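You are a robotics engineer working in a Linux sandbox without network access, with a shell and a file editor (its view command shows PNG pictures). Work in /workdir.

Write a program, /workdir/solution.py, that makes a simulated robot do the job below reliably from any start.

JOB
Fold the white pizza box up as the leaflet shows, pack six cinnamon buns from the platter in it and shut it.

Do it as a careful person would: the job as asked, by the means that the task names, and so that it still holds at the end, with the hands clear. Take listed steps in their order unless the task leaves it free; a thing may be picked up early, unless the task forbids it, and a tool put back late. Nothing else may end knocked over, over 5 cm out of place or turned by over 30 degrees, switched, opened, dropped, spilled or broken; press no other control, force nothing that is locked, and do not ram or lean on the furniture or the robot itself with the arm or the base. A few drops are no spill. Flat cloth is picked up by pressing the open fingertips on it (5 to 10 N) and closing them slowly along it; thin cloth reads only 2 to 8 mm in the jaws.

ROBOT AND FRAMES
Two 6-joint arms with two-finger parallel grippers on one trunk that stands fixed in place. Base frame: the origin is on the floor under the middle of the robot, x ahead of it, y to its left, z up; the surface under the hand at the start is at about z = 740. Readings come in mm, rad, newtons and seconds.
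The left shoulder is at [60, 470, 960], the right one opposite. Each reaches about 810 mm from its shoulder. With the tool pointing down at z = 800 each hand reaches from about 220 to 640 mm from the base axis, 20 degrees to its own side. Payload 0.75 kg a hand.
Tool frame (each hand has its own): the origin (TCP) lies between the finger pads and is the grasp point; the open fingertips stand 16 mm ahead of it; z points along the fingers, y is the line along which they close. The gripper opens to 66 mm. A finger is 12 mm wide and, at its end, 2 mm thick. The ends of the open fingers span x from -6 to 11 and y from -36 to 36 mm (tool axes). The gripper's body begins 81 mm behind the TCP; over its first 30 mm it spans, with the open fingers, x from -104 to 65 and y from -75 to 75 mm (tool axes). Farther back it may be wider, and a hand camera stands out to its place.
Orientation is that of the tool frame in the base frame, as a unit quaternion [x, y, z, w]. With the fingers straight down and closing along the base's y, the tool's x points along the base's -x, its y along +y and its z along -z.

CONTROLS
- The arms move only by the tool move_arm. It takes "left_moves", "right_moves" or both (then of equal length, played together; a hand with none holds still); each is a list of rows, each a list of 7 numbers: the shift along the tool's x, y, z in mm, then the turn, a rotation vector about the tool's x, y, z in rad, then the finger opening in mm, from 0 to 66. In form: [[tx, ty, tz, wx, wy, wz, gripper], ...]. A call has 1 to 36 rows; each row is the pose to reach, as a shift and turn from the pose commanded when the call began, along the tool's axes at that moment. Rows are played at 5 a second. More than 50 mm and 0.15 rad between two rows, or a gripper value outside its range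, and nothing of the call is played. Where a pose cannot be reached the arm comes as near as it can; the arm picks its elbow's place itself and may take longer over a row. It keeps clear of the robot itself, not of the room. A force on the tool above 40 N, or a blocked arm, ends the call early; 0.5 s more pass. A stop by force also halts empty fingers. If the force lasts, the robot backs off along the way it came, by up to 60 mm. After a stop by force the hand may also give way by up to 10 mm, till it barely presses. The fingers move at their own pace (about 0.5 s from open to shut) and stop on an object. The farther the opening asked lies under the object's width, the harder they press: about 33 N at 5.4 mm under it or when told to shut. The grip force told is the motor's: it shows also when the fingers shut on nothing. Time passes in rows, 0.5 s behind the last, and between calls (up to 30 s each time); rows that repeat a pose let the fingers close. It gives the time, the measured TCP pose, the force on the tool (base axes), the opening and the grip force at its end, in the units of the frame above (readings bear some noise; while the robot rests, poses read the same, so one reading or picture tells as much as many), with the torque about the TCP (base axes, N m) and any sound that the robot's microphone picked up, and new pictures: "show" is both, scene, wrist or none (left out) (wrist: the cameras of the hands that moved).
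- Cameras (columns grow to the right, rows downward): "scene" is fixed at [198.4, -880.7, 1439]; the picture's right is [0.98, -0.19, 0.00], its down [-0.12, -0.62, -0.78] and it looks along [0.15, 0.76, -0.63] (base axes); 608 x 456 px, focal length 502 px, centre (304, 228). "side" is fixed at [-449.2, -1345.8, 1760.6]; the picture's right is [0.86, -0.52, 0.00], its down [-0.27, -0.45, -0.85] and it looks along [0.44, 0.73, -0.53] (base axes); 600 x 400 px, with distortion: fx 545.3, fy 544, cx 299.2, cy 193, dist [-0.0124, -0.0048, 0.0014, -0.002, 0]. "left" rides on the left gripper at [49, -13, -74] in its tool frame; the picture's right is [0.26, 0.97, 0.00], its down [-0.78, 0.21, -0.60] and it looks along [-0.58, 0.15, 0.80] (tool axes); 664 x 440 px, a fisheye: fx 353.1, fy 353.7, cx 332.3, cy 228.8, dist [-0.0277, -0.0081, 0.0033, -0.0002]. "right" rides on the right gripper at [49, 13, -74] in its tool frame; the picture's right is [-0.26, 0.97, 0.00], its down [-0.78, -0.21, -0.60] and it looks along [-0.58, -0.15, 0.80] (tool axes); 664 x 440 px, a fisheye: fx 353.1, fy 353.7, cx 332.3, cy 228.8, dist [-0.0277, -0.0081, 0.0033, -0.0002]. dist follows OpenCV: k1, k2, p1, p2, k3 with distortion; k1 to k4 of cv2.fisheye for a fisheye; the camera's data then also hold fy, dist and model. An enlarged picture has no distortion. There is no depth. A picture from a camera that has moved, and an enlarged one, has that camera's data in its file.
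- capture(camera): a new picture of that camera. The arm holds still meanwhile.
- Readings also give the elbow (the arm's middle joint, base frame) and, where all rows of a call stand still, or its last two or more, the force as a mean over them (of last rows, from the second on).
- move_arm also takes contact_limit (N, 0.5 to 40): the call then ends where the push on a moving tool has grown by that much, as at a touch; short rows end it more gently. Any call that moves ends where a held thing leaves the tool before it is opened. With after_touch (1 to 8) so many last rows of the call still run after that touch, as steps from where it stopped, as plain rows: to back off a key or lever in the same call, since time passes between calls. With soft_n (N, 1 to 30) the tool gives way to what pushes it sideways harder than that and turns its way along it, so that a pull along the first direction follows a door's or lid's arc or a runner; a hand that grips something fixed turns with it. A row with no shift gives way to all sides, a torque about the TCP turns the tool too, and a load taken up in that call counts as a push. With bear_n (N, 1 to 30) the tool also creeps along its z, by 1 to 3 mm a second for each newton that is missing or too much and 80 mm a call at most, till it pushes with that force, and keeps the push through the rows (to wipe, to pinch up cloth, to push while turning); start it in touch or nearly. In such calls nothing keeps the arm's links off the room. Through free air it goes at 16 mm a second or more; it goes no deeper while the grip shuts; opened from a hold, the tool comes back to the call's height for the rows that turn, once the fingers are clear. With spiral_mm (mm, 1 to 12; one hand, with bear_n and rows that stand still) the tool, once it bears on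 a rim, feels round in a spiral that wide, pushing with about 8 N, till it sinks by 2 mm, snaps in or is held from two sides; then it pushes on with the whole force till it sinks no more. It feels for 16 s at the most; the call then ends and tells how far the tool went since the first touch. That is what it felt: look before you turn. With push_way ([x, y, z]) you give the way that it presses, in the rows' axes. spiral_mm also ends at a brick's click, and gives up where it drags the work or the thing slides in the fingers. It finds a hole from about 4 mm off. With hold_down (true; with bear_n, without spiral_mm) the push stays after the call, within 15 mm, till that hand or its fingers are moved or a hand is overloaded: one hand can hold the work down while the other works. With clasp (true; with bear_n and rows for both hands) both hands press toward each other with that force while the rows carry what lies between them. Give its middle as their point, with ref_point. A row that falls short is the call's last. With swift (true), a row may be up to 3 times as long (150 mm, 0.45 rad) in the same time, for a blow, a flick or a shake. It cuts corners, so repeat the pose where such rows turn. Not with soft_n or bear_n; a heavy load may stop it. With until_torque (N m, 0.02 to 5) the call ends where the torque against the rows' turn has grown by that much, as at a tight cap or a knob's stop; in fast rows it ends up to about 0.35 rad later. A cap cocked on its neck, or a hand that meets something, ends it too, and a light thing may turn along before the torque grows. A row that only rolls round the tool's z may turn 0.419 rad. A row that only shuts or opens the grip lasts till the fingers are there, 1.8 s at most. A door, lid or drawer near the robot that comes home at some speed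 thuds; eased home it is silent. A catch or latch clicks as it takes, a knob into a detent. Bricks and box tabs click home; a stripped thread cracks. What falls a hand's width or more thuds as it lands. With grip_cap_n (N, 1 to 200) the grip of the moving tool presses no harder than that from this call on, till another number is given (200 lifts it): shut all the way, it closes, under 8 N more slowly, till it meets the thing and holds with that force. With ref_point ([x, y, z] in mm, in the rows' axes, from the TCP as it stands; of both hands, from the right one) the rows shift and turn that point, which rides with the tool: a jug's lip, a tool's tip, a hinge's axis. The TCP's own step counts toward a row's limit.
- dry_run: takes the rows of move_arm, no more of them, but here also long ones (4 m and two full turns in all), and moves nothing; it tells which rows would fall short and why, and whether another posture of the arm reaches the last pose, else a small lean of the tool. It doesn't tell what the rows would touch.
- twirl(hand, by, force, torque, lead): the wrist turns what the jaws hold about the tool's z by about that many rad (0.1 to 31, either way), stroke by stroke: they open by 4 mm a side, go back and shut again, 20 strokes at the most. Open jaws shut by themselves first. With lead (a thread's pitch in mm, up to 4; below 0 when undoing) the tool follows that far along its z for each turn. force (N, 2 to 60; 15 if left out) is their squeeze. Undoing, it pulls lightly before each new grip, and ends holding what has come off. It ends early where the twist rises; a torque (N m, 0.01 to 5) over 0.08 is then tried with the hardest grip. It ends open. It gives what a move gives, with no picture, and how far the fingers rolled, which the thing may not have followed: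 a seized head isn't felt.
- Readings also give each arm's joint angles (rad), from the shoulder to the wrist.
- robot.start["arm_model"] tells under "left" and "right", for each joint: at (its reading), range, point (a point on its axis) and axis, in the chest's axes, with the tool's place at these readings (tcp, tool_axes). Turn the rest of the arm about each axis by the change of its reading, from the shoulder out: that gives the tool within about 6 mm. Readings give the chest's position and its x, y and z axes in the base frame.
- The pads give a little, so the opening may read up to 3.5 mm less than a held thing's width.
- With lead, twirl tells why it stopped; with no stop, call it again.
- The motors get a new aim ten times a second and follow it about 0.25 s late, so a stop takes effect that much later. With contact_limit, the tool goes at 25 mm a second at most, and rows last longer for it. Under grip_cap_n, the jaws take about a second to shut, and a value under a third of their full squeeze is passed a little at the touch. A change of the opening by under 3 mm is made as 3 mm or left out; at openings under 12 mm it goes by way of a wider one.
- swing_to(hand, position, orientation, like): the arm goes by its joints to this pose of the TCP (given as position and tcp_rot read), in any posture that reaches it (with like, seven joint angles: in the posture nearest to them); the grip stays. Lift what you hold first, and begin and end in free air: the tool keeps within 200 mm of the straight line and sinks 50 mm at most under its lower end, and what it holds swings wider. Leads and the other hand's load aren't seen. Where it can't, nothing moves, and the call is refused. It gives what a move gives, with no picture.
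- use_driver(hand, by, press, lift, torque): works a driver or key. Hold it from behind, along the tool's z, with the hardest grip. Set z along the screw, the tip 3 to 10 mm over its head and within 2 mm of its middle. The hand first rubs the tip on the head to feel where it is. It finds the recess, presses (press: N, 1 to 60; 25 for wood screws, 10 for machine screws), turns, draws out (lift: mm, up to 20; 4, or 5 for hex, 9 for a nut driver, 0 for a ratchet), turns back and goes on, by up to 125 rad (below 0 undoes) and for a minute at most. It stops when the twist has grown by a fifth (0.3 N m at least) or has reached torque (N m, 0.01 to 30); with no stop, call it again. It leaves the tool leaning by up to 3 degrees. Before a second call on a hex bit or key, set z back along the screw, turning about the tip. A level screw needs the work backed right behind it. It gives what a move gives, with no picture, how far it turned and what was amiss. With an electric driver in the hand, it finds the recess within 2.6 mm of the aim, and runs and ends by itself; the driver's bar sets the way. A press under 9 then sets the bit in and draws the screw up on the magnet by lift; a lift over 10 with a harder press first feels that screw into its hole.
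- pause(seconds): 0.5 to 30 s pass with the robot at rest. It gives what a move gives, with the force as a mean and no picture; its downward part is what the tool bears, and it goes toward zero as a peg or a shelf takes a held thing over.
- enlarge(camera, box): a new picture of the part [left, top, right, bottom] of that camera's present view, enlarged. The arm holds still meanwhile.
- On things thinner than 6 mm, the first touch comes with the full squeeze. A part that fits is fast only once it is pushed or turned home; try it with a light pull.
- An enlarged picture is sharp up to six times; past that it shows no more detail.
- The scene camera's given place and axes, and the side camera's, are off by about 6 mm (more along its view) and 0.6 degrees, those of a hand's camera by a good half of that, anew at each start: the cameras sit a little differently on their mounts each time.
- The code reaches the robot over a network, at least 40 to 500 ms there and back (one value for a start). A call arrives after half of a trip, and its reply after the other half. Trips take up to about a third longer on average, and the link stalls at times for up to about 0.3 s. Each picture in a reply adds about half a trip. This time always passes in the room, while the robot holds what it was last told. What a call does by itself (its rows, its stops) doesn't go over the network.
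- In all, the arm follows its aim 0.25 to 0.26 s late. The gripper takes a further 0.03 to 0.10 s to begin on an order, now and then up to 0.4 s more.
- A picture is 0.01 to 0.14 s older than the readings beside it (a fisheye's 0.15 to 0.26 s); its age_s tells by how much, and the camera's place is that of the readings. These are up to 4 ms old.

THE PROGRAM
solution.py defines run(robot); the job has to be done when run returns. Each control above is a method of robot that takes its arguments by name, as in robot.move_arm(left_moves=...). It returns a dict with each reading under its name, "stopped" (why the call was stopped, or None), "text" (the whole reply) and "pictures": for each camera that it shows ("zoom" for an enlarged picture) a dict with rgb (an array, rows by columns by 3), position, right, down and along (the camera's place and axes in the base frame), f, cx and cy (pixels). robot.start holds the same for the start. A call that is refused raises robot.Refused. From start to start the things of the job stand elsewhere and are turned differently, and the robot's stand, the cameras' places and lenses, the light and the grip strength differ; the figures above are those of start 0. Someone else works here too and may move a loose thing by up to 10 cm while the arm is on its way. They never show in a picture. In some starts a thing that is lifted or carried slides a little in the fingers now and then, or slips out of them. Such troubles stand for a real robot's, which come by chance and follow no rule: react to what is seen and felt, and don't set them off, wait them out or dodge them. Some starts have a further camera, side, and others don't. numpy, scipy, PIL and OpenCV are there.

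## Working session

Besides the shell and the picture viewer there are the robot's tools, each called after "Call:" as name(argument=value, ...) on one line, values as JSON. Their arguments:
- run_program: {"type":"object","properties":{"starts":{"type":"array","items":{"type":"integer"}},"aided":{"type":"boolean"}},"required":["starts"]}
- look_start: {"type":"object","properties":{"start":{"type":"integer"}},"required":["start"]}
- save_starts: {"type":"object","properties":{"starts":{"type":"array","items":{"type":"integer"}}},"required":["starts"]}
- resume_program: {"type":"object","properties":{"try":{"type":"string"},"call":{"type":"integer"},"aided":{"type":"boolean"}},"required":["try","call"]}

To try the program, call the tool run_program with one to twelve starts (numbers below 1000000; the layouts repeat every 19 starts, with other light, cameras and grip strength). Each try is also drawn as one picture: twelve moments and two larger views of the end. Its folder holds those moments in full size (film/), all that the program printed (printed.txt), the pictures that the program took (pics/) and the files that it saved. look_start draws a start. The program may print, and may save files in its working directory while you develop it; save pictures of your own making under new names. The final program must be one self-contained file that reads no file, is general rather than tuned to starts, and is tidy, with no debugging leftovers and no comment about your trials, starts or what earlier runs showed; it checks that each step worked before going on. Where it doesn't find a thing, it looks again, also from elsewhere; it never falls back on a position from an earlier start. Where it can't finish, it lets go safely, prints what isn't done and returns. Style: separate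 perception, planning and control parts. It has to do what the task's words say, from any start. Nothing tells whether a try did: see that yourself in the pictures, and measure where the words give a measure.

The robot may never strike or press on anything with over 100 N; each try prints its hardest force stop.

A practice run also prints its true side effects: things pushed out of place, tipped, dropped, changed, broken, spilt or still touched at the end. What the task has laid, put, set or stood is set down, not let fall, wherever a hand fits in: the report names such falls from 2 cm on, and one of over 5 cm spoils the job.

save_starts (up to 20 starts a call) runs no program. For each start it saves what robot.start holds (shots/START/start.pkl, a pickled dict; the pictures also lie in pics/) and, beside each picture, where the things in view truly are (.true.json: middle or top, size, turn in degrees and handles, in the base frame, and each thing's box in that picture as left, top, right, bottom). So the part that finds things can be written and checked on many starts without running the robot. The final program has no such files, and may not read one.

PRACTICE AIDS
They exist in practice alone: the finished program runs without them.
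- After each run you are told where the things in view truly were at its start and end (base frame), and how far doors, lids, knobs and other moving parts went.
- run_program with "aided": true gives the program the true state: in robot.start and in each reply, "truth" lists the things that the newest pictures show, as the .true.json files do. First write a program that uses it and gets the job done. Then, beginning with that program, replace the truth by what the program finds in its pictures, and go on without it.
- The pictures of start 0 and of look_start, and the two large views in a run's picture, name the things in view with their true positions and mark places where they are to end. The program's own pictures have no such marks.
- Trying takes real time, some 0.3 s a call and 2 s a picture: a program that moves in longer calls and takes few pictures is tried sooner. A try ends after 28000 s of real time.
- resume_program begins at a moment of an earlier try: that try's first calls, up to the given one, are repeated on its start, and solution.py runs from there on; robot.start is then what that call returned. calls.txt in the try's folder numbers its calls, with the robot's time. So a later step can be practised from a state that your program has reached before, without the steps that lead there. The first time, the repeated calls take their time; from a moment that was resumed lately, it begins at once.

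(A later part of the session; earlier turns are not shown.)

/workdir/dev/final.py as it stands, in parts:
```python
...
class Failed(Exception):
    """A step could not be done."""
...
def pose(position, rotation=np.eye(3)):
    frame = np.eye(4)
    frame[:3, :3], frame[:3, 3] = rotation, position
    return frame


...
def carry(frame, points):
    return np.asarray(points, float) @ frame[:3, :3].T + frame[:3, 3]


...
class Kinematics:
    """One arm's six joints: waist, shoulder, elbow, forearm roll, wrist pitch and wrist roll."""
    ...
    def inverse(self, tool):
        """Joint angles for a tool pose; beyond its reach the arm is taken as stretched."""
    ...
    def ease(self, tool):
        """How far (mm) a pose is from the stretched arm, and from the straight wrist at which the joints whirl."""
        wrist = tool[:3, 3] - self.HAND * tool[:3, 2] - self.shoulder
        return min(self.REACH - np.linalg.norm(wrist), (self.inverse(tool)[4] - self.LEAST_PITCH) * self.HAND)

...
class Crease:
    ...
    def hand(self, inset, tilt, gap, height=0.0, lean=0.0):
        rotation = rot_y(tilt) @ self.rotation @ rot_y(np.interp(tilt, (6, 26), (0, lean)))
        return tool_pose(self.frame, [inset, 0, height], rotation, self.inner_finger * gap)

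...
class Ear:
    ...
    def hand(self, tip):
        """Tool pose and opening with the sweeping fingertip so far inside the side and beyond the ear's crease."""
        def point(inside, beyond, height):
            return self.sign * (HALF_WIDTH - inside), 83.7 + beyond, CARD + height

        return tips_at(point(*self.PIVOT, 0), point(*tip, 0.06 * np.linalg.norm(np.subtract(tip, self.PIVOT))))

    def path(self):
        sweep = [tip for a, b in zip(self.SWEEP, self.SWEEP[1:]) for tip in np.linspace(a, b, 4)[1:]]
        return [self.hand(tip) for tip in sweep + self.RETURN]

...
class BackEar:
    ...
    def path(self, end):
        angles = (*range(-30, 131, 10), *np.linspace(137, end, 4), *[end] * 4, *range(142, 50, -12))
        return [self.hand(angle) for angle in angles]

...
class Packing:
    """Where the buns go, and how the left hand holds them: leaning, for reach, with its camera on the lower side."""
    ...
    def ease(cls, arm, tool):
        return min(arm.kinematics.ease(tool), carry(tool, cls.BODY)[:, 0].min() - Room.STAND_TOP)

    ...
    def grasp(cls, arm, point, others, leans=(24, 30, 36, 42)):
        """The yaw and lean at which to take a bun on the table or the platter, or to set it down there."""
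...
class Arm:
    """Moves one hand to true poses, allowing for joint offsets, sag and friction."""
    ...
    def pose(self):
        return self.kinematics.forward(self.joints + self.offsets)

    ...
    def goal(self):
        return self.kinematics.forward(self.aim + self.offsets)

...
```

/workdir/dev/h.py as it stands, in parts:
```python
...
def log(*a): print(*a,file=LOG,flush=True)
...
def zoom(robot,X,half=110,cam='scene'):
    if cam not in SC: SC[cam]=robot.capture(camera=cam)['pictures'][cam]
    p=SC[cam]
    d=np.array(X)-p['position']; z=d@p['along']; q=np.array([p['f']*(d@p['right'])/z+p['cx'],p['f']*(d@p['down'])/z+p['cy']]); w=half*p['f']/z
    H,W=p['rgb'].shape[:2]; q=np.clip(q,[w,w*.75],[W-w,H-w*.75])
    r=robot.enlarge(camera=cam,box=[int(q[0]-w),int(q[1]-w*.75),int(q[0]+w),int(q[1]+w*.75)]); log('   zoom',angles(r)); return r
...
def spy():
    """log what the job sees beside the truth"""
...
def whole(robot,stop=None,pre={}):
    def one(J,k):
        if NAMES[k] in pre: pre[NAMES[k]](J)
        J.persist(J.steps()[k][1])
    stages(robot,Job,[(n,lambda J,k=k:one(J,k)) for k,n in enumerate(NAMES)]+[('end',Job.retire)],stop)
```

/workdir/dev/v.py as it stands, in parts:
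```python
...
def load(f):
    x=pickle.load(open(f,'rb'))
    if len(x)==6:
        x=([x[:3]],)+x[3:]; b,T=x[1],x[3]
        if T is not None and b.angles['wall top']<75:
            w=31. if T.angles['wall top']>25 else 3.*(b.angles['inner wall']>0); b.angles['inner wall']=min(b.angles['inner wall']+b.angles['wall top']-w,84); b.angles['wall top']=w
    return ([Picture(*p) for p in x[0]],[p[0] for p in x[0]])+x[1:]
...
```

```bash
cd /workdir; dev/G 88_55 lock 200 220 | tail -75; grep -n "probe\|    press" runs/088_start55/log.txt | tail -20; cat dev/h.py
```

```text
slide left side [ 336. -162.] 4
  stand_up None l t1060 e0,-0,-1 F-1,8,20 g 29.0 6.9 [332 -161 3] iw 89 lfe 91 ls 78 rfe 91 rs 78
  . 560 l t1125 F-0,3,0 g 23.0 1.4 stopped in row 2 (left hand): the held thing left the tool; the commanded pose is now the measured o  [331 -164 5] iw 128 ls 88 rs 88 wt 29
  . 561 r t1126 F3,0,1 g 9.9 0.1 stopped in row 1 (left hand): the held thing left the tool; the commanded pose is now the measured o  [331 -164 5] iw 128 ls 88 rs 88 wt 28
  roll True l t1135 e-1,3,-2 F2,-9,-4 g 9.0 22.7 [331 -158 742 5] iw 121 ls 88 rs 88 wt 58
  steady None l t1146 e-3,-0,1 F-4,15,22 g 13.3 6.6 [321 -158 5] iw 122 ls 88 rs 88 wt 53
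  OOR 578 every row is in reach:
  OOR 586 every row is in reach:
  . 592 l t1175 F-2,8,3 g 13.4 5.1 stopped in row 1 (right hand): the force on the tool passed its limit at 41 N (the readings are from  [321 -159 5] iw 122 ls 88 rs 88 wt 52
  . 593 r t1176 F-3,-3,0 g 0.0 0.0 stopped in row 2 (right hand): the force on the tool passed its limit at 47 N (the readings are from  [321 -159 5] iw 122 ls 88 rs 88 wt 52
  . 596 l t1181 F1,-6,0 g 65.9 0.1 stopped in row 4 (left hand): the force on the tool passed its limit at 44 N (the readings are from   [319 -159 742 5] fw 51 iw 85 lfe 82 ls 84 rfe 82 rs 84 wt 29
  . 597 l t1183 F2,-7,0 g 65.9 0.0 stopped in row 3 (left hand): the force on the tool passed its limit at 40 N (the readings are from   [319 -159 742 5] fw 51 iw 85 lfe 82 ls 84 rfe 82 rs 84 wt 29
  . 598 l t1185 F1,-3,-0 g 65.9 0.1 stopped in row 3 (left hand): the force on the tool passed its limit at 40 N (the readings are from   [319 -159 742 5] fw 47 iw 84 lfe 80 ls 83 rfe 81 rs 84 wt 29
RETIRE
   rezero r -3,1,-9
slide left side [ 336. -162.] 4
   LOST 614
   LOST 618
   LOST 618
   LOST 618
   LOST 622
   LOST 622
   LOST 622
   LOST 626
   LOST 626
   LOST 626
   LOST 630
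   LOST 630
   LOST 630
final.Failed: the box was lost from sight
   zoom [329 -157 742 3] iw 84 lbe -8 ls 83 rbe -9 rfe 81 rs 84
102:    probe [-132.0, 114.0, 81.0, 51.0, 113.0, -154.0] ok
103:    press 14 e3,1,12 uvh 87,80,69.9 F27 L83,5 g 13.3 wt 53 iw 122
105:    probe [-132.0, 114.0, 81.0, 51.0, 113.0, -154.0] ok
106:    press 16 e6,-1,11 uvh 90,77,69.1 F30 L83,5 g 14.7 wt 52 iw 122
107:    press 28 e6,-2,11 uvh 90,77,68.9 F37 L82,5 g 13.4 wt 52 iw 122
"""dev harness: logging proxy + checkpoints around final.py"""
import sys,pickle,time,traceback,os
sys.path.insert(0,'/workdir/dev')
import final
from final import *
np.set_printoptions(suppress=True,precision=1,linewidth=170)
LOG=open('log.txt','w')
def log(*a): print(*a,file=LOG,flush=True)
def short(n): return ''.join(w[0] for w in n.split())
def angles(r):
    o=[]
    for t in r.get('truth') or []:
        n=t['name']
        if n=='white pizza box': o.append('[%.0f %.0f %.0f %.0f t%s]'%(*t['centre'],(t['yaw']%360)-180,t['tilt']))
        elif 'now' in t and abs(t['now'])>1.5: o.append('%s %.0f'%(short(n[16:]),t['now']))
    return ' '.join(o[:1]+sorted(o[1:]))
def show(b): return None if b is None else '[%.1f %.1f %.1f] '%(b.x,b.y,b.yaw)+' '.join(sorted('%s %.0f'%(short(n),a) for n,a in b.angles.items() if abs(a)>1.5))
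class Proxy:
    verbose=False
    def __init__(s,robot,n=0):
        Proxy.me=s;s._r=robot;s.n=n;s.start=robot.start;s.Refused=robot.Refused;s.last=robot.start;s.known={};s.note(robot.start)
    def note(s,r):
        s.last=r; s.t=r.get('t',getattr(s,'t',0))
        for t in r.get('truth') or []:
            if t['name']=='white pizza box': s.known['box']=t
            elif 'now' in t: s.known[t['name'][16:]]=t['now']
    def truth(s):
        t=s.known['box']; return Box(t['centre'][0],t['centre'][1],t['yaw']%360-180,{h:s.known.get(h,0.) for h in HINGES})
    def __getattr__(s,k):
        f=getattr(s._r,k)
        def g(**kw):
            s.n+=1; r=f(**kw); s.note(r)
            snd=[l for l in r['text'].split('\n') if 'ound' in l or 'heard' in l]
            oor=[str(x)+':'+str(r[x])[:160] for x in r if 'reach' in x]
            if oor: log('  OOR',s.n,*oor)
            if k=='move_arm' and (s.verbose or r['stopped'] or snd):
                h='left' if 'left_moves' in kw else 'right'
                log('  .',s.n,h[0],'t%.0f'%r['t'],'F%.0f,%.0f,%.0f'%tuple(r[h+'_force']),'g',r[h+'_finger_gap'],r[h+'_grasp_force'],(r['stopped'] or '')[:100],snd or '',angles(r))
            return r
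        return g
def tips(A):
    T=A.pose;g=A.gap/2
    return 'h%.1f,%.1f'%tuple((T@[TIP_X,y,16,1])[2]-740 for y in (-g,g))
def st(A,tag=''):
    r=A.reading; log(tag,A.side[0],'t%.0f'%r['t'],'e%.0f,%.0f,%.0f'%tuple(A.pose[:3,3]-A.goal[:3,3]),'F%.0f,%.0f,%.0f'%tuple(r[A.side+'_force']),'g',A.gap,r[A.side+'_grasp_force'],angles(r))
SC={}
def zoom(robot,X,half=110,cam='scene'):
    if cam not in SC: SC[cam]=robot.capture(camera=cam)['pictures'][cam]
    p=SC[cam]
    d=np.array(X)-p['position']; z=d@p['along']; q=np.array([p['f']*(d@p['right'])/z+p['cx'],p['f']*(d@p['down'])/z+p['cy']]); w=half*p['f']/z
    H,W=p['rgb'].shape[:2]; q=np.clip(q,[w,w*.75],[W-w,H-w*.75])
    r=robot.enlarge(camera=cam,box=[int(q[0]-w),int(q[1]-w*.75),int(q[0]+w),int(q[1]+w*.75)]); log('   zoom',angles(r)); return r
class P(pickle.Pickler):
    def persistent_id(s,o): return 'robot' if isinstance(o,Proxy) else None
def stages(robot,init,L,stop=None):
    t=robot.start.get('t',0); robot=Proxy(robot)
    key=lambda r:'/workdir/dev/ck/%.1f_%.1f_%.1f.pkl'%(r['t'],r['right_position'][0],r['left_position'][0])
    if t>0.5:
        import glob; num=lambda f:np.array(f.split('/')[-1][:-4].split('_'),float); f=min(glob.glob('/workdir/dev/ck/*_*.pkl'),key=lambda f:abs(num(f)-num(key(robot.start)))@[3,1,1])
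        u=pickle.Unpickler(open(f,'rb')); u.persistent_load=lambda _:robot
        J,robot.n,robot.known,last=u.load(); i=[n for n,_ in L].index({'square':'fw'}.get(last,last))+1
    else: J=init(robot); i=0
    for name,f in L[i:]:
        log('==',name); t0=time.time()
        try: f(J)
        except Exception:
            log(''.join(traceback.format_exc().splitlines(True)[-7:])); zoom(robot,robot.truth().frame[:3,3],220); return
        r=robot.pause(seconds=0.5)
        P(open(key(r),'wb')).dump((J,robot.n,robot.known,name)); log('CKPT',name,'call',robot.n,'t%.0f'%r['t'],'real %.0f'%(time.time()-t0),angles(r))
        if name==stop: break
def spy():
    """log what the job sees beside the truth"""
    def wrap(cls,name,after=None,before=None):
        f=getattr(cls,name)
        def g(*a,**k):
            if before: before(*a,**k)
            r=f(*a,**k)
            if after: after(r,*a,**k)
            return r
        setattr(cls,name,g)
    def looked(r,J,arm,*a,**k):
        T=J.robot.truth(); b=J.box; seen={t['name'][16:] for t in J.robot.last.get('truth') or []}
        d=' '.join('%s %.0f/%.0f'%(short(n),b.angles[n],T.angles[n]) for n in HINGES if n in seen and (abs(b.angles[n]-T.angles[n])>3.5 or (a and n in a[0])))
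        if not a and max(abs(b.x-T.x),abs(b.y-T.y))<6 and all(abs(b.angles[n]-T.angles[n])<7 for n in HINGES if n in seen): return
        log('look',J.robot.n,arm.side[0],'t%.0f'%J.robot.t,'[%.0f %.0f %.0f] d%.0f,%.0f,%.0f'%(T.x,T.y,T.yaw,b.x-T.x,b.y-T.y,b.yaw-T.yaw),'z%.1f a%.1f,%.1f'%(J.frame[2,3]-740,*np.degrees(J.frame[2,:2])),d)
    wrap(Job,'look',looked)
    def tb(r,pictures,box,*a):
        R=Proxy.me; f='look%04d.pkl'%R.n
        if r is None: log('   LOST',R.n)
        if not os.path.exists(f): pickle.dump(([(p.data,p.place,p.fingers) for p in pictures],box,a,R.truth()),open(f,'wb'))
    wrap(final,'track_box',tb)
    def pic(r,s,data,place=None,fingers=()): s.data=data; s.fingers=fingers
    wrap(Picture,'__init__',pic)
    wrap(final,'drag',before=lambda arm,f,sh:log('drag',sh))
    wrap(final,'slide_by_side',before=lambda arm,side,f,g:log('slide',side,g[:2,3],'%.0f'%np.degrees(np.arctan2(g[1,0],g[0,0]))))
    wrap(final,'touch_down',lambda r,arm,*a,**k:log('   down','e%.1f,%.1f,%.1f'%tuple(arm.pose[:3,3]-arm.goal[:3,3]),'F%.0f'%arm.reading[arm.side+'_force'][2],tips(arm)))
    wrap(Pinch,'let_go',before=lambda s:log('   top tilt %.0f g %.0f'%(s.tilt,s.arm.gap),' '.join('%s %.0f'%(short(n),s.arm.robot.known.get(n,-99)) for n in [s.crease.name])))
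    rh=Arm.rest_here
    def rest(s):
        if hasattr(s,'aim') and s.error()>8: log('   rezero',s.side[0],'%.0f,%.0f,%.0f'%tuple(s.pose[:3,3]-s.goal[:3,3]))
        rh(s)
    Arm.rest_here=rest
    pl=Arm.play
    def play(s,poses,grips=None,push=(0,0,0),**k):
        pl(s,poses,grips,push,**k)
        if np.shape(push)==(7,3): st(s,'   pressed')
    Arm.play=play
    def tbuns(J): return np.reshape([t['centre']+[t['tilt']] for t in J.robot.last.get('truth') or [] if t['name']=='cinnamon bun'],(-1,4))
    def buns(r,J,picture):
        T=tbuns(J); o=[]
        for b in r:
            d=T[:,:2]-b[:2]; k=np.linalg.norm(d,axis=1).argmin() if len(T) else None
            o.append('?%.0f,%.0f'%tuple(b[:2]) if k is None or np.linalg.norm(d[k])>20 else '%.0f,%.0f'%tuple(-d[k]))
        o=['%d/%d'%(len(r),len(T))]+[x for x in o if x[0]=='?' or np.hypot(*map(float,x.split(',')))>8]+['TILT%.0f,%.0f,%.0f,t%.0f'%tuple(t) for t in T if t[3]>5]
        if len(o)>1: log('  buns',J.robot.n,'t%.0f'%J.robot.t,*o)
        pickle.dump((picture.data,picture.place,picture.fingers,T),open('buns%03d.pkl'%J.robot.n,'wb'))
    wrap(Job,'buns_in',buns)
    wrap(final,'move_bun',lambda r,arm,*a:st(arm,'  moved %s'%r))
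    wrap(final,'holds_bun',lambda r,arm:st(arm,'  grip'))
    wrap(Job,'packed_buns',lambda r,*a:log('packed',*['%.0f,%.0f'%tuple(b) for b in r]))
    def gripping(s,o,**k):
        if k.get('grip_cap_n')==BUN_GRIP:
            T=np.reshape([t['centre'] for t in s.robot.last.get('truth') or [] if t['name']=='cinnamon bun'],(-1,3)); c=carry(s.pose,Packing.HELD)
            st(s,'  at bun '+('d%.0f,%.0f,%.0f'%tuple(c-T[np.linalg.norm(T-c,axis=1).argmin()]) if len(T) else ''))
    wrap(Arm,'grip',before=gripping)
    wrap(Shutting,'bend_flap',before=lambda s:st(s.right,'  backstop uvh %.0f,%.0f,%.0f'%tuple(s.right.tips_in(s.right_frame,-1))))
    def probe(s,ridge):
        t=s.left.robot.dry_run(left_moves=[[0,0,0,0,0,0,15]])['text']
        log('    probe',np.round(s.left.kinematics.inverse(s.left.command)*100).tolist(),'ok' if 'every row is in reach' in t else t[:200])
    wrap(WallLock,'click_home',before=probe); wrap(WallLock,'seat',before=probe)
    wrap(Job,'retire',before=lambda J:log('RETIRE'))
    for cls,names in ((WallLock,('stand_up','roll','steady','seat')),(Shutting,('swing_over','bend_flap','tuck','press_home'))):
        for n in names: wrap(cls,n,lambda r,s,*a,n=n:st(s.left,'  %s %s'%(n,r)))
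    def pressed(r,s,tool,forces):
        T=s.right.robot.truth(); log('    press',forces[-1],'e%.0f,%.0f,%.0f'%tuple(s.right.pose[:3,3]-tool[:3,3]),'uvh %.0f,%.0f,%.1f'%tuple(s.right.tips_in(T.frame)),'F%.0f'%s.right.reading['right_force'][2],'L%.0f,%.0f'%tuple(s.left.tips_in(T.frame)[1:]),'g',s.left.gap,'wt %.0f iw %.0f'%(T.angles['wall top'],T.angles['inner wall']))
    wrap(WallLock,'press',pressed)
    wrap(Job,'is_shut',lambda r,J:log('is_shut',r,'%.0f+%.0f'%(J.box.angles['back wall'],J.box.angles['lid']),angles(J.robot.last)))
    wrap(final,'raise_lid',lambda r,arm,*a:st(arm,'  raised'))
    wrap(final,'calibrate',lambda r,arms,*a:log('cal',show(r[0]),r[1],*[np.degrees(A.offsets) for A in arms]))

NAMES='survey clear sides ears roll fw lock bears wings flap lid pack shut'.split()
def whole(robot,stop=None,pre={}):
    def one(J,k):
        if NAMES[k] in pre: pre[NAMES[k]](J)
        J.persist(J.steps()[k][1])
    stages(robot,Job,[(n,lambda J,k=k:one(J,k)) for k,n in enumerate(NAMES)]+[('end',Job.retire)],stop)
```

```bash
cd /workdir; for s in 41 43 44 45 48 49 51 52 53 54; do echo "-- $s"; grep  "    press [0-9]\|click\|  steady" runs/088_start$s/log.txt | sed -E 's/  \. ([0-9]+) l .*click.*/CLICK/; s/steady None l t[0-9]+//' | cut -c1-100; done
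```

```text
-- 41
   e-2,-1,-0 F-1,-1,14 g 10.2 5.0 [336 -165 741 5 t0] fw 90 iw 121 lfe 90 ls 88 rfe 90 rs 88 wt 57
    press 14 e1,-1,1 uvh 86,80,59.6 F17 L88,5 g 10.2 wt 58 iw 120
    press 16 e0,1,1 uvh 85,80,59.8 F19 L86,12 g 15.5 wt 58 iw 115
    press 28 e0,0,1 uvh 84,81,59.7 F1 L88,12 g 8.7 wt 61 iw 119
    press 16 e0,0,1 uvh 84,82,60.0 F21 L86,12 g 14.9 wt 57 iw 116
    press 28 e1,-1,1 uvh 85,79,59.6 F37 L88,12 g 8.7 wt 62 iw 118
    press 16 e1,-1,-0 uvh 85,80,58.9 F20 L88,10 g 14.6 wt 69 iw 107
    press 28 e1,-1,-0 uvh 86,79,58.7 F36 L88,10 g 8.7 wt 71 iw 109
CLICK
-- 43
   e-2,-2,2 F-2,6,18 g 11.4 3.5 [329 -166 741 4 t0] fw 90 iw 121 lfe 90 ls 89 rfe 90 rs 89 wt 56
    press 14 e2,1,12 uvh 94,79,68.7 F28 L81,7 g 11.4 wt 56 iw 121
    press 16 e3,1,11 uvh 95,80,68.3 F29 L84,6 g 16.7 wt 56 iw 121
    press 28 e2,2,11 uvh 95,77,67.9 F40 L81,6 g 11.2 wt 56 iw 121
    press 16 e2,3,11 uvh 95,78,67.7 F27 L83,6 g 15.5 wt 56 iw 121
    press 28 e2,3,10 uvh 96,76,67.1 F1 L81,6 g 11.0 wt 56 iw 121
    press 16 e3,2,11 uvh 97,73,67.7 F32 L79,7 g 15.6 wt 50 iw 122
    press 28 e3,2,11 uvh 98,73,67.6 F0 L79,7 g 13.7 wt 50 iw 123
   e2,-1,2 F-4,6,20 g 13.8 4.8 [328 -166 741 1 t0] fw 90 iw 122 lfe 90 ls 89 rfe 90 rs 88 wt 51
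    press 14 e2,0,3 uvh 94,81,60.8 F18 L81,7 g 13.8 wt 52 iw 121
    press 16 e1,1,3 uvh 93,81,61.1 F19 L80,9 g 15.4 wt 54 iw 119
    press 28 e1,-0,3 uvh 93,81,60.5 F35 L83,10 g 8.6 wt 61 iw 118
    press 16 e1,-0,2 uvh 93,81,59.6 F16 L83,11 g 14.6 wt 70 iw 108
    press 28 e1,-1,2 uvh 93,80,59.4 F35 L83,12 g 8.6 wt 72 iw 108
CLICK
-- 44
   e-4,-1,2 F-4,8,20 g 10.1 24.3 [347 -163 741 -3 t0] fw 90 iw 121 lfe 90 ls 88 rfe 90 rs 88 wt 57
    press 14 e-1,0,2 uvh 82,75,61.0 F21 L78,7 g 10.1 wt 58 iw 120
    press 16 e-1,1,2 uvh 81,76,60.9 F23 L80,9 g 15.1 wt 60 iw 117
    press 28 e-2,0,2 uvh 81,75,61.4 F2 L80,10 g 8.6 wt 62 iw 118
    press 16 e-1,1,2 uvh 81,75,61.1 F22 L76,10 g 14.8 wt 59 iw 115
    press 28 e-1,0,2 uvh 80,75,61.1 F2 L80,10 g 8.6 wt 64 iw 116
    press 16 e-1,1,2 uvh 82,76,60.9 F23 L77,10 g 14.8 wt 61 iw 113
    press 28 e-1,0,1 uvh 81,74,60.7 F4 L79,10 g 8.6 wt 65 iw 115
   e-1,-1,2 F-6,13,20 g 13.0 6.2 [350 -163 741 -2 t0] fw 90 iw 120 lfe 90 ls 88 rfe 90 rs 88 wt 55
    press 14 e-1,1,2 uvh 82,78,61.1 F20 L77,7 g 13.0 wt 59 iw 116
    press 16 e-1,1,2 uvh 82,79,60.8 F22 L80,10 g 16.6 wt 64 iw 112
    press 28 e-0,1,1 uvh 83,78,59.8 F37 L79,11 g 9.0 wt 69 iw 111
CLICK
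-- 45
   e-2,-2,1 F0,-4,16 g 10.7 5.4 [354 -164 741 -2 t0] fw 90 iw 121 lfe 90 ls 88 rfe 90 rs 88 wt 56
    press 14 e-0,-0,1 uvh 79,77,59.8 F16 L81,6 g 10.7 wt 58 iw 120
    press 16 e-1,0,1 uvh 80,76,59.9 F19 L80,10 g 14.8 wt 58 iw 116
    press 28 e0,-1,-0 uvh 79,76,59.0 F34 L82,10 g 9.1 wt 62 iw 118
    press 16 e-0,-0,-0 uvh 79,76,58.9 F15 L81,10 g 15.1 wt 70 iw 107
    press 28 e-0,-1,-1 uvh 79,75,58.5 F32 L83,10 g 8.6 wt 70 iw 110
CLICK
-- 48
   e-1,0,-0 F-2,10,21 g 12.2 10.9 [320 -163 741 5 t0] fw 90 iw 121 lfe 90 ls 88 rfe 90 rs 88 wt 54
    press 14 e3,1,10 uvh 85,86,68.7 F25 L86,5 g 12.2 wt 54 iw 121
    press 16 e6,-0,9 uvh 88,85,67.5 F26 L88,6 g 15.4 wt 54 iw 121
    press 28 e6,-1,8 uvh 89,83,66.6 F1 L87,6 g 12.5 wt 54 iw 121
    press 16 e7,-3,8 uvh 90,81,66.9 F26 L85,6 g 14.2 wt 52 iw 121
    press 28 e7,-3,8 uvh 91,81,66.7 F-1 L86,6 g 13.3 wt 52 iw 122
    press 16 e8,-3,8 uvh 90,82,66.4 F26 L85,6 g 14.5 wt 51 iw 122
    press 28 e7,-3,7 uvh 90,82,66.0 F36 L85,5 g 14.2 wt 51 iw 122
   e-3,2,0 F-4,7,21 g 13.6 5.1 [317 -161 741 5 t0] fw 90 iw 122 lfe 90 ls 88 rfe 90 rs 88 wt 52
    press 14 e1,2,2 uvh 83,91,60.6 F16 L87,5 g 13.6 wt 54 iw 120
    press 16 e1,2,2 uvh 83,90,60.6 F18 L85,8 g 14.2 wt 56 iw 119
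    press 28 e1,1,1 uvh 82,89,59.9 F36 L88,8 g 10.4 wt 62 iw 118
    press 16 e2,1,0 uvh 83,90,59.1 F15 L86,7 g 14.8 wt 70 iw 106
    press 28 e2,1,0 uvh 82,90,58.9 F33 L88,7 g 9.0 wt 71 iw 109
CLICK
-- 49
   e-0,-0,1 F-2,7,18 g 13.0 6.6 [335 -158 741 2 t0] fw 90 iw 121 lfe 90 ls 88 rfe 90 rs 88 wt 54
    press 14 e3,-0,1 uvh 84,73,60.4 F18 L78,6 g 13.0 wt 55 iw 120
    press 16 e3,0,1 uvh 84,73,60.4 F19 L78,12 g 14.3 wt 55 iw 118
    press 28 e3,-0,1 uvh 85,72,59.6 F37 L80,12 g 8.9 wt 61 iw 118
    press 16 e3,-0,0 uvh 85,72,59.5 F16 L79,12 g 14.9 wt 70 iw 107
    press 28 e4,-0,-0 uvh 85,71,58.8 F33 L80,12 g 9.2 wt 72 iw 108
CLICK
-- 51
   e-1,1,1 F-1,-3,18 g 9.0 4.1 [341 -159 741 3 t0] fw 90 iw 120 lfe 90 ls 88 rfe 90 rs 88 wt 59
    press 14 e1,3,9 uvh 77,79,66.9 F25 L82,6 g 9.0 wt 60 iw 120
    press 16 e4,-0,8 uvh 80,76,66.5 F28 L84,6 g 15.0 wt 60 iw 120
    press 28 e4,-1,7 uvh 80,75,65.6 F36 L82,6 g 8.8 wt 60 iw 120
    press 16 e3,-1,8 uvh 79,75,66.0 F25 L84,6 g 13.8 wt 60 iw 120
    press 28 e4,-1,7 uvh 79,75,65.4 F36 L82,6 g 8.8 wt 60 iw 120
    press 16 e3,-1,7 uvh 79,75,65.9 F24 L85,5 g 14.1 wt 60 iw 120
    press 28 e3,-1,8 uvh 79,74,66.0 F2 L81,6 g 8.8 wt 60 iw 120
   e-1,2,0 F-2,7,19 g 11.7 3.1 [340 -157 741 2 t0] fw 90 iw 121 lfe 90 ls 88 rfe 90 rs 88 wt 56
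    press 14 e1,-1,1 uvh 77,78,59.8 F18 L81,5 g 11.7 wt 57 iw 120
    press 16 e1,-1,1 uvh 77,78,59.7 F18 L81,12 g 15.0 wt 58 iw 117
    press 28 e1,-2,0 uvh 77,78,59.0 F36 L82,12 g 8.7 wt 61 iw 118
    press 16 e1,-2,0 uvh 77,77,59.0 F17 L80,10 g 14.6 wt 69 iw 106
    press 28 e1,-2,-0 uvh 77,76,58.5 F33 L82,10 g 8.7 wt 70 iw 110
CLICK
-- 52
   e-1,-1,2 F-0,-5,16 g 8.6 17.6 [330 -160 741 4 t0] fw 90 iw 121 lfe 90 ls 88 rfe 90 rs 88 wt 59
    press 14 e0,-1,1 uvh 80,79,59.8 F18 L84,7 g 8.6 wt 60 iw 120
    press 16 e0,-0,2 uvh 79,80,60.0 F20 L83,11 g 15.6 wt 60 iw 114
    press 28 e0,-1,0 uvh 81,78,58.7 F35 L85,11 g 9.0 wt 69 iw 111
CLICK
-- 53
   e-1,-1,1 F-4,10,20 g 11.4 5.4 [340 -162 741 1 t0] fw 90 iw 121 lfe 90 ls 88 rfe 90 rs 88 wt 55
    press 14 e1,-1,2 uvh 85,76,60.5 F19 L81,6 g 11.4 wt 56 iw 120
    press 16 e1,-0,2 uvh 86,75,60.6 F19 L80,11 g 15.6 wt 56 iw 117
    press 28 e1,-1,2 uvh 85,75,60.5 F2 L82,11 g 8.6 wt 61 iw 119
    press 16 e1,0,2 uvh 86,75,60.7 F22 L80,11 g 14.8 wt 56 iw 117
    press 28 e1,-1,1 uvh 85,75,60.3 F1 L82,11 g 8.6 wt 61 iw 118
    press 16 e2,0,2 uvh 85,77,60.8 F21 L80,11 g 14.8 wt 55 iw 118
    press 28 e1,-1,2 uvh 85,75,60.4 F2 L83,11 g 8.6 wt 61 iw 118
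   e-0,1,1 F-6,12,22 g 12.4 5.6 [341 -160 741 1 t0] fw 90 iw 120 lfe 90 ls 88 rfe 90 rs 88 wt 55
    press 14 e1,-1,2 uvh 85,78,60.6 F24 L81,6 g 12.4 wt 56 iw 119
    press 16 e0,2,1 uvh 84,80,60.2 F24 L81,12 g 15.6 wt 61 iw 114
    press 28 e-0,0,1 uvh 83,78,60.4 F2 L82,12 g 9.0 wt 65 iw 115
    press 16 e0,1,1 uvh 84,78,60.3 F20 L79,12 g 15.2 wt 60 iw 113
    press 28 e1,-1,1 uvh 85,78,59.7 F37 L83,12 g 8.6 wt 66 iw 114
    press 16 e0,-0,1 uvh 84,78,59.6 F18 L82,12 g 14.6 wt 70 iw 108
    press 28 e0,-0,1 uvh 84,78,59.5 F2 L83,11 g 8.6 wt 70 iw 110
   e-0,1,1 F-5,12,20 g 11.6 5.2 [342 -159 741 1 t0] fw 90 iw 116 lfe 90 ls 88 rfe 90 rs 88 wt 61
    press 14 e0,-1,-0 uvh 85,72,58.3 F15 L81,6 g 11.6 wt 61 iw 116
    press 16 e0,-1,-1 uvh 85,72,57.9 F16 L81,12 g 14.8 wt 65 iw 110
    press 28 e1,-2,-2 uvh 85,72,57.0 F34 L83,11 g 8.8 wt 74 iw 107
CLICK
-- 54
   e-1,-1,2 F1,-3,14 g 9.2 4.4 [337 -167 741 0 t0] fw 90 iw 121 lfe 90 ls 88 rfe 90 rs 88 wt 58
    press 14 e-1,-1,2 uvh 81,78,60.1 F16 L85,7 g 9.2 wt 60 iw 120
    press 16 e-1,-1,2 uvh 81,79,60.1 F18 L85,15 g 15.3 wt 60 iw 116
    press 28 e-0,-1,1 uvh 81,77,59.8 F34 L84,15 g 8.6 wt 62 iw 118
    press 16 e-0,-1,1 uvh 81,78,59.1 F15 L85,15 g 14.7 wt 70 iw 108
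    press 28 e1,-1,0 uvh 82,77,58.9 F37 L85,15 g 8.6 wt 70 iw 110
CLICK
```

```bash
cd /workdir; ls runs/088_start55 runs/088_start55/film; grep -n "" runs/088_start55/calls.txt | sed -n 572,600p | cut -c1-200; python3 - <<'E'
from PIL import Image
a=Image.open('start0/pics/000_scene.png'); print(a.size)
b=Image.open('start0/pics/000_side.png'); print(b.size)
W=Image.new('RGB',(1216,912)); W.paste(a.resize((1216,912),Image.LANCZOS),(0,0)); W.save('/tmp/a.png')
E
```

```text
runs/088_start55:
buns045.pkl
buns049.pkl
calls.txt
film
film.png
log.txt
look0045.pkl
look0049.pkl
look0059.pkl
look0068.pkl
look0072.pkl
look0090.pkl
look0107.pkl
look0123.pkl
look0132.pkl
look0136.pkl
look0148.pkl
look0163.pkl
look0173.pkl
look0177.pkl
look0192.pkl
look0202.pkl
look0206.pkl
look0223.pkl
look0241.pkl
look0256.pkl
look0270.pkl
look0285.pkl
look0290.pkl
look0299.pkl
look0303.pkl
look0315.pkl
look0319.pkl
look0330.pkl
look0340.pkl
look0344.pkl
look0353.pkl
look0357.pkl
look0368.pkl
look0373.pkl
look0391.pkl
look0409.pkl
look0422.pkl
look0434.pkl
look0447.pkl
look0452.pkl
look0470.pkl
look0475.pkl
look0484.pkl
look0499.pkl
look0503.pkl
look0508.pkl
look0577.pkl
look0614.pkl
look0618.pkl
look0622.pkl
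look0626.pkl
look0630.pkl
pics
printed.txt
solution.py

runs/088_start55/film:
00_0s.png
01_34s.png
02_94s.png
03_137s.png
04_223s.png
05_312s.png
06_483s.png
07_675s.png
08_832s.png
09_974s.png
10_1203s.png
11_1280s.png
572:572 1143.2 s move_arm
573:573 1144.8 s move_arm
574:574 1146.2 s move_arm
575:575 1148.0 s move_arm
576:576 1151.7 s move_arm
577:577 1152.2 s capture
578:578 1153.4 s dry_run
579:579 1155.2 s move_arm
580:580 1157.0 s move_arm
581:581 1158.4 s move_arm
582:582 1159.7 s move_arm
583:583 1161.2 s move_arm
584:584 1162.5 s move_arm
585:585 1164.1 s move_arm
586:586 1164.5 s dry_run
587:587 1166.8 s move_arm
588:588 1168.3 s move_arm
589:589 1169.8 s move_arm
590:590 1171.4 s move_arm
591:591 1173.0 s move_arm
592:592 1174.7 s move_arm
593:593 1176.3 s move_arm
594:594 1177.9 s move_arm
595:595 1179.5 s move_arm
596:596 1181.3 s move_arm
597:597 1183.0 s move_arm
598:598 1184.7 s move_arm
599:599 1186.0 s move_arm
600:600 1187.9 s move_arm
(608, 456)
(600, 400)
```

View /tmp/a.png

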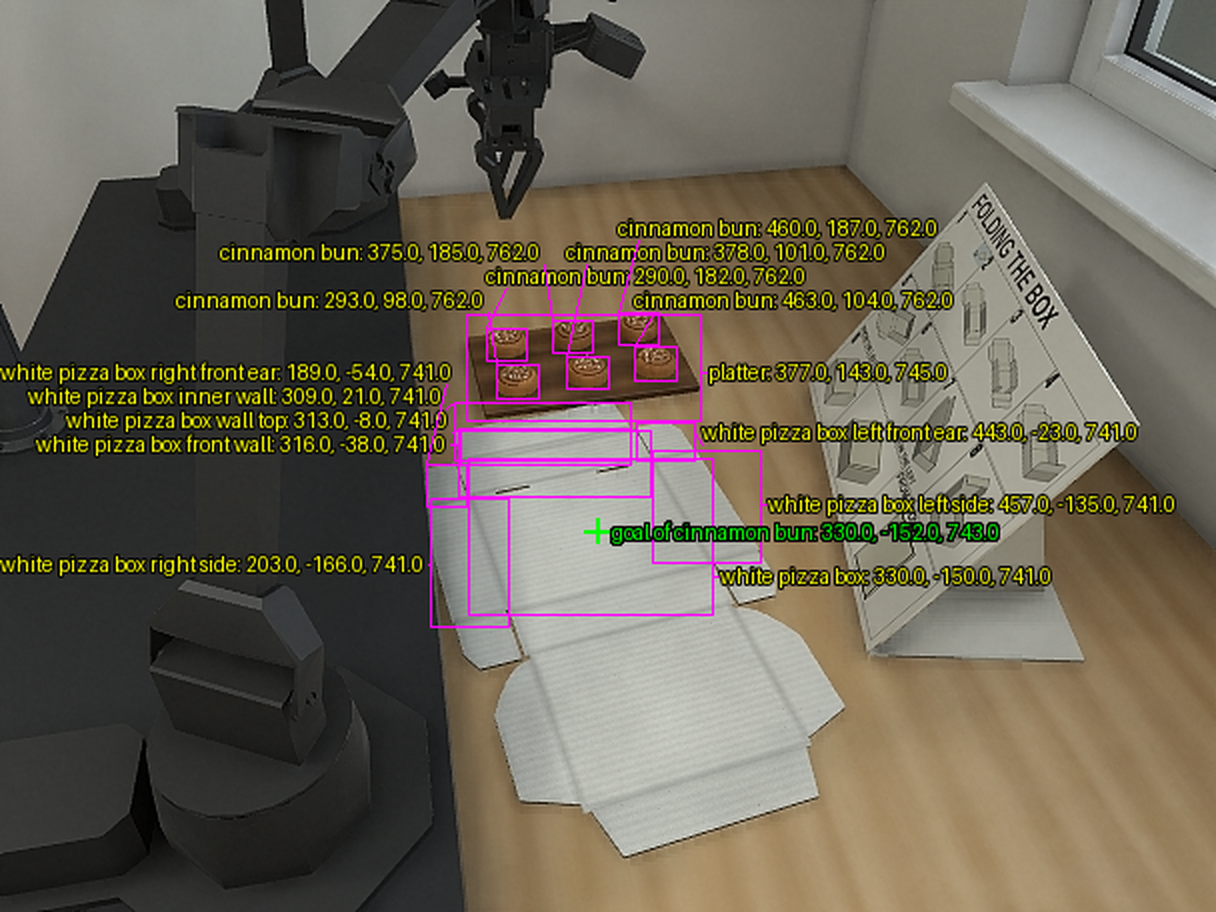

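```bash
cd /workdir; dev/G 88_41 clear 40 200;  dev/G 88_41 pack 80 200; tail -5 runs/088_start41/printed.txt
```

```text
  buns 47 t80 3/6 4,10
  buns 52 t89 5/6 -1,9
  at bun d7,2,-2 l t98 e1,0,-0 F-8,12,4 g 66.0 0.0 [350 -173 742 -12]
  grip l t101 e-0,1,1 F0,-1,-6 g 45.9 1.3 [350 -173 742 -12]
  moved None l t109 e1,-0,-0 F2,-1,1 g 53.6 0.0 [350 -173 742 -12]
  buns 72 t118 2/6 4,9
CKPT clear call 77 t125 real 63 [350 -173 742 -12]
packed
  buns 879 t1473 5/6 6,8
packed
  buns 891 t1490 6/6 -1,8
  at bun d2,7,2 l t1501 e-0,0,-2 F2,-0,4 g 66.0 0.1 [315 -92 4] lf 43 
  grip l t1506 e-3,1,-1 F-0,0,-6 g 46.2 1.2 [315 -92 4] lf 43 
   rezero l -1,-1,11
  moved None l t1517 e1,1,-4 F0,1,4 g 54.2 0.1 [315 -92 4] bw 25 lbe 89 rbe 88 
  buns 912 t1522 4/6 5,8
packed 57,-38
  at bun d3,2,-0 l t1538 e0,-1,-0 F6,-2,-7 g 66.0 0.1 [315 -92 4] lf 43 
  grip l t1542 e-0,-2,1 F4,-2,-6 g 44.0 2.7 [315 -92 4] lf 43 
  moved None l t1552 e1,-2,0 F-4,10,2 g 53.9 0.0 [315 -92 4] bw 25 lbe 89 rbe 88 
packed -56,-37 56,-37
  buns 940 t1562 5/6 5,10
  buns 943 t1566 4/6 -1,19
  at bun d3,2,1 l t1571 e-0,-1,1 F-4,6,5 g 66.0 0.0 [315 -92 4] 
  grip l t1576 e-1,-3,1 F2,-1,-5 g 42.5 3.1 [315 -92 4] 
   rezero l 0,-1,8
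  moved None l t1586 e-0,2,-2 F-6,16,2 g 53.9 0.1 [315 -91 4] bw 25 lbe 89 rbe 88 
  buns 960 t1591 5/6 5,7
packed -57,-37 55,-37 -6,-31
  buns 963 t1595 4/6 1,10
  buns 966 t1599 4/6 8,1 4,16
  at bun d4,0,1 l t1605 e-1,-2,1 F-7,6,2 g 65.7 0.1 [315 -91 4] 
  grip l t1609 e1,-1,0 F0,1,-6 g 45.9 1.4 [315 -91 4] lf 43 
  moved None l t1619 e-3,2,-3 F-4,9,-0 g 53.9 0.1 [315 -91 4] bw 25 lbe 89 
  buns 983 t1623 5/6 4,7
packed -56,-37 49,29 55,-37 -5,-32
  at bun d4,2,-0 l t1638 e0,1,-0 F-6,4,4 g 66.0 0.0 [315 -91 4] lf 43 
  grip l t1643 e1,-0,0 F-0,2,-6 g 43.7 2.4 [315 -91 4] lf 43 
  moved None l t1650 e2,-2,0 F-8,13,3 g 53.6 0.1 [315 -91 4] bw 25 rbe 88 
packed -56,25 -57,-38 50,28 56,-38 -6,-32
  at bun d3,4,0 l t1671 e-1,1,0 F-7,6,4 g 65.7 0.0 [315 -91 4] lf 43 
  grip l t1676 e-3,-2,2 F0,-1,-7 g 43.1 2.5 [315 -91 4] lf 43 
  moved None l t1686 e0,3,-4 F1,-2,0 g 54.2 0.0 [315 -91 4] rbe 88 
packed -57,26 -56,-38 -6,28 50,28 55,-37 -6,-32
CKPT pack call 1031 t1692 real 212 [315 -91 4] rbe 88 
```

```bash
cd /workdir; cat runs/088_start41/printed.txt | tail -20; ls runs/088_start41 | grep -v look | tr '\n' ' '; python3 - <<'E'
import pickle,glob,numpy as np,sys
sys.path.insert(0,'dev')
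np.set_printoptions(suppress=True,precision=1,linewidth=170)
for f in sorted(glob.glob('runs/088_start41/buns*.pkl'),key=lambda f:int(f.split('buns')[-1][:-4])):
    d=pickle.load(open(f,'rb')); print(f.split('/')[-1], ' | '.join('%.0f,%.0f,%.0f'%tuple(t[:3]) for t in d[3]))
E
```

```text
buns047.pkl buns052.pkl buns055.pkl buns072.pkl buns076.pkl buns1005.pkl buns1008.pkl buns1011.pkl buns1030.pkl buns1068.pkl buns866.pkl buns869.pkl buns872.pkl buns879.pkl buns882.pkl buns885.pkl buns888.pkl buns891.pkl buns894.pkl buns912.pkl buns915.pkl buns918.pkl buns937.pkl buns940.pkl buns943.pkl buns960.pkl buns963.pkl buns966.pkl buns983.pkl buns986.pkl buns989.pkl calls.txt film film.png log.txt pics printed.txt solution.py buns047.pkl 358,104,762 | 273,98,762 | 437,194,762 | 367,-80,755 | 443,110,762 | 353,188,762
buns052.pkl 358,104,762 | 273,98,762 | 437,194,762 | 367,-80,755 | 443,110,762 | 353,188,762
buns055.pkl 358,104,762 | 273,98,762 | 437,194,762 | 367,-80,755 | 443,110,762 | 353,188,762
buns072.pkl 264,187,762 | 273,98,762 | 437,194,762 | 443,110,762 | 353,188,762 | 358,104,762
buns076.pkl 264,187,762 | 273,98,762 | 437,194,762 | 443,110,762 | 353,188,762 | 358,104,762
buns866.pkl 264,187,762 | 273,98,762 | 437,194,762 | 443,110,762 | 353,188,762 | 358,104,762
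buns869.pkl 264,187,762 | 273,98,762 | 437,194,762 | 443,110,762 | 353,188,762 | 358,104,762
buns872.pkl 264,187,762 | 273,98,762 | 437,194,762 | 443,110,762 | 353,188,762 | 358,104,762
buns879.pkl 297,170,758 | 273,98,762 | 437,194,762 | 443,110,762 | 353,188,762 | 358,104,762
buns882.pkl 297,170,758 | 273,98,762 | 437,194,762 | 443,110,762 | 353,188,762 | 358,104,762
buns885.pkl 297,170,758 | 273,98,762 | 437,194,762 | 443,110,762 | 353,188,762 | 358,104,762
buns888.pkl 297,170,758 | 273,98,762 | 437,194,762 | 443,110,762 | 353,188,762 | 358,104,762
buns891.pkl 297,170,758 | 273,98,762 | 437,194,762 | 443,110,762 | 353,188,762 | 358,104,762
buns894.pkl 297,170,758 | 273,98,762 | 437,194,762 | 443,110,762 | 353,188,762 | 358,104,762
buns912.pkl 377,-126,751 | 273,98,762 | 437,194,762 | 443,110,762 | 352,188,762 | 358,104,762
buns915.pkl 377,-126,751 | 273,98,762 | 437,194,762 | 443,110,762 | 352,188,762 | 358,104,762
buns918.pkl 377,-126,751 | 273,98,762 | 437,194,762 | 443,110,762 | 352,188,762 | 358,104,762
buns937.pkl 377,-126,751 | 261,-133,755 | 437,194,762 | 273,98,762 | 443,110,762 | 358,104,762
buns940.pkl 377,-126,751 | 261,-133,755 | 437,194,762 | 273,98,762 | 443,110,762 | 358,104,762
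buns943.pkl 377,-126,751 | 261,-133,755 | 437,194,762 | 273,98,762 | 443,110,762 | 358,104,762
buns960.pkl 377,-126,751 | 262,-132,755 | 313,-125,755 | 358,104,762 | 443,110,762 | 437,194,762
buns963.pkl 377,-126,751 | 262,-132,755 | 313,-125,755 | 358,104,762 | 443,110,762 | 437,194,762
buns966.pkl 377,-126,751 | 262,-132,755 | 313,-125,755 | 358,104,762 | 443,110,762 | 437,194,762
buns983.pkl 377,-126,751 | 262,-132,755 | 313,-125,755 | 365,-59,755 | 443,110,762 | 437,194,762
buns986.pkl 377,-126,751 | 262,-132,755 | 313,-125,755 | 365,-59,755 | 443,110,762 | 437,194,762
buns989.pkl 377,-126,751 | 262,-132,755 | 313,-125,755 | 365,-59,755 | 443,110,762 | 437,194,762
buns1005.pkl 377,-126,751 | 262,-132,755 | 313,-125,755 | 365,-59,755 | 258,-70,755 | 443,110,762
buns1008.pkl 377,-126,751 | 262,-132,755 | 313,-125,755 | 365,-59,755 | 258,-70,755 | 443,110,762
buns1011.pkl 377,-126,751 | 262,-132,755 | 313,-125,755 | 365,-59,755 | 258,-70,755 | 443,110,762
buns1030.pkl 377,-126,751 | 262,-132,755 | 313,-125,755 | 365,-59,755 | 257,-69,755 | 307,-63,755
buns1068.pkl 377,-121,751 | 261,-128,755 | 312,-120,755 | 364,-54,755 | 256,-64,755 | 307,-58,755
```

```bash
cd /workdir; sed -n 866,880p runs/088_start41/calls.txt; grep -n "^cal" runs/088_start41/log.txt; python3 - <<'E'
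import pickle,glob,numpy as np,sys
sys.path.insert(0,'dev')
from final import *
np.set_printoptions(suppress=True,precision=2,linewidth=170)
class A: kinematics=Kinematics('left')
for p,oth in (((264,187,750),[(273,98),(353,188),(358,104)]),((297,170,750),[(273,98),(353,188),(358,104)]),((290,182,750),[(293,98),(375,185)]),((273,98,750),[(358,104)])):
    y,l=Packing.grasp(A,np.array(p,float),np.array(oth,float)); T=Packing.hand(p,y,l)
    print(p,y,l,A.kinematics.inverse(T),A.kinematics.inverse(T@pose([0,0,-110])),Packing.ease(A,T),Packing.ease(A,T@pose([0,0,-110])), carry(T,Packing.BODY)[:,0].min(), carry(T,[0,0,-200]))
d=pickle.load(open('runs/088_start41/buns872.pkl','rb')); 
from PIL import Image
im=[pickle.load(open('runs/088_start41/buns%d.pkl'%k,'rb'))[0]['rgb'] for k in (872,879)]
Image.fromarray(np.hstack(im)).save('/tmp/a.png'); print(d[1])
E
```

```text
866 1453.8 s capture
867 1455.5 s move_arm
868 1457.6 s move_arm
869 1457.8 s capture
870 1459.3 s move_arm
871 1462.4 s move_arm
872 1462.5 s capture
873 1464.5 s move_arm
874 1465.5 s move_arm
875 1467.0 s move_arm
876 1468.4 s move_arm
877 1469.5 s move_arm
878 1472.7 s move_arm
879 1472.8 s capture
880 1474.6 s move_arm
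4:cal [354.5 -170.0 -11.6]  [0.8 1.2 0.6 1.1 1.1 1.1 1.  0.6 0.6 0.7 0.5 0.5 0.8 0.7] [-0.6 -0.3  0.   2.9  0.5 -1.4] [ 0.9  0.2 -0.4 -0.9 -1.7 -1.5]
(264, 187, 750) -9.214124782284095 24 [-0.75  0.35  2.31 -1.    0.41  1.9 ] [-0.62 -0.01  2.34 -0.59  0.71  1.55] 10.347816103760522 17.511952871624374 192.34781610376052 [277.06 267.48 954.48]
(297, 170, 750) -36.69126443255228 24 [-0.69  0.49  2.02 -0.66  0.72  2.05] [-0.57  0.25  1.97 -0.5   1.01  1.93] 53.974161440416225 80.7070569560683 235.97416144041622 [345.72 235.38 954.48]
(290, 182, 750) -6.388747479635988 24 [-0.71  0.39  2.24 -0.93  0.43  1.81] [-0.59  0.04  2.27 -0.58  0.72  1.52] 26.22591037275537 40.09823218150177 217.1197294439998 [299.07 263.03 954.48]
(273, 98, 750) -0.20538279583389496 24 [-0.94  0.47  2.06 -0.76  0.36  1.32] [-0.86  0.13  2.15 -0.5   0.6   1.09] 11.617095882862285 16.214141644930464 198.053763020524 [273.29 179.54 954.48]
[[  0.99   0.13   0.02 271.29]
 [  0.09  -0.49  -0.87 311.78]
 [ -0.1    0.86  -0.5  923.08]
 [  0.     0.     0.     1.  ]]
```

View /tmp/a.png

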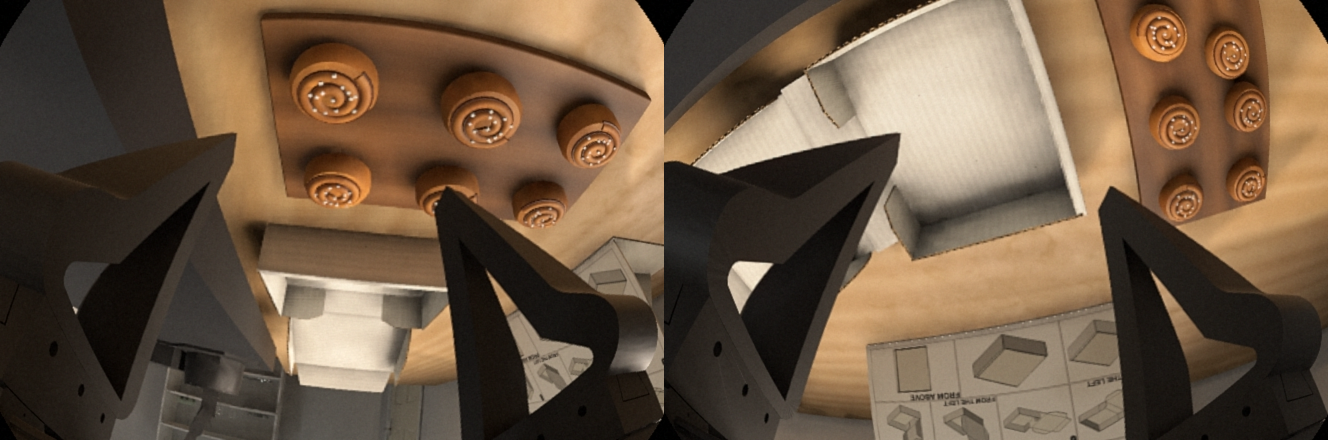

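```bash
cd /workdir; cp dev/final.py dev/final_088.py
cat > solution.py <<'E'
import sys; sys.path.insert(0,'/workdir/dev')
from h import *
spy()
def run(robot):
    def pre(J):
        f=Arm.call; n0=J.robot.n
        def call(s,rows,**k):
            r=f(s,rows,**k)
            T=np.reshape([t['centre'] for t in s.robot.last.get('truth') or [] if t['name']=='cinnamon bun'],(-1,3))
            if len(T): log('   c',s.robot.n,len(rows),'tcp',s.pose[:3,3],'goal',s.goal[:3,3],'F',s.reading['left_force'],'q',np.round(np.array(s.reading['left_joint angles'])*100),'bun',T[np.linalg.norm(T-[264,187,762],axis=1).argmin()])
            if 872<s.robot.n<890: zoom(s.robot,[264,187,800],130)
            if s.robot.n>890: raise Failed('enough')
            return r
        Arm.call=call
    whole(robot,'pack',{'pack':pre})
E
```

```text
(no output)
```

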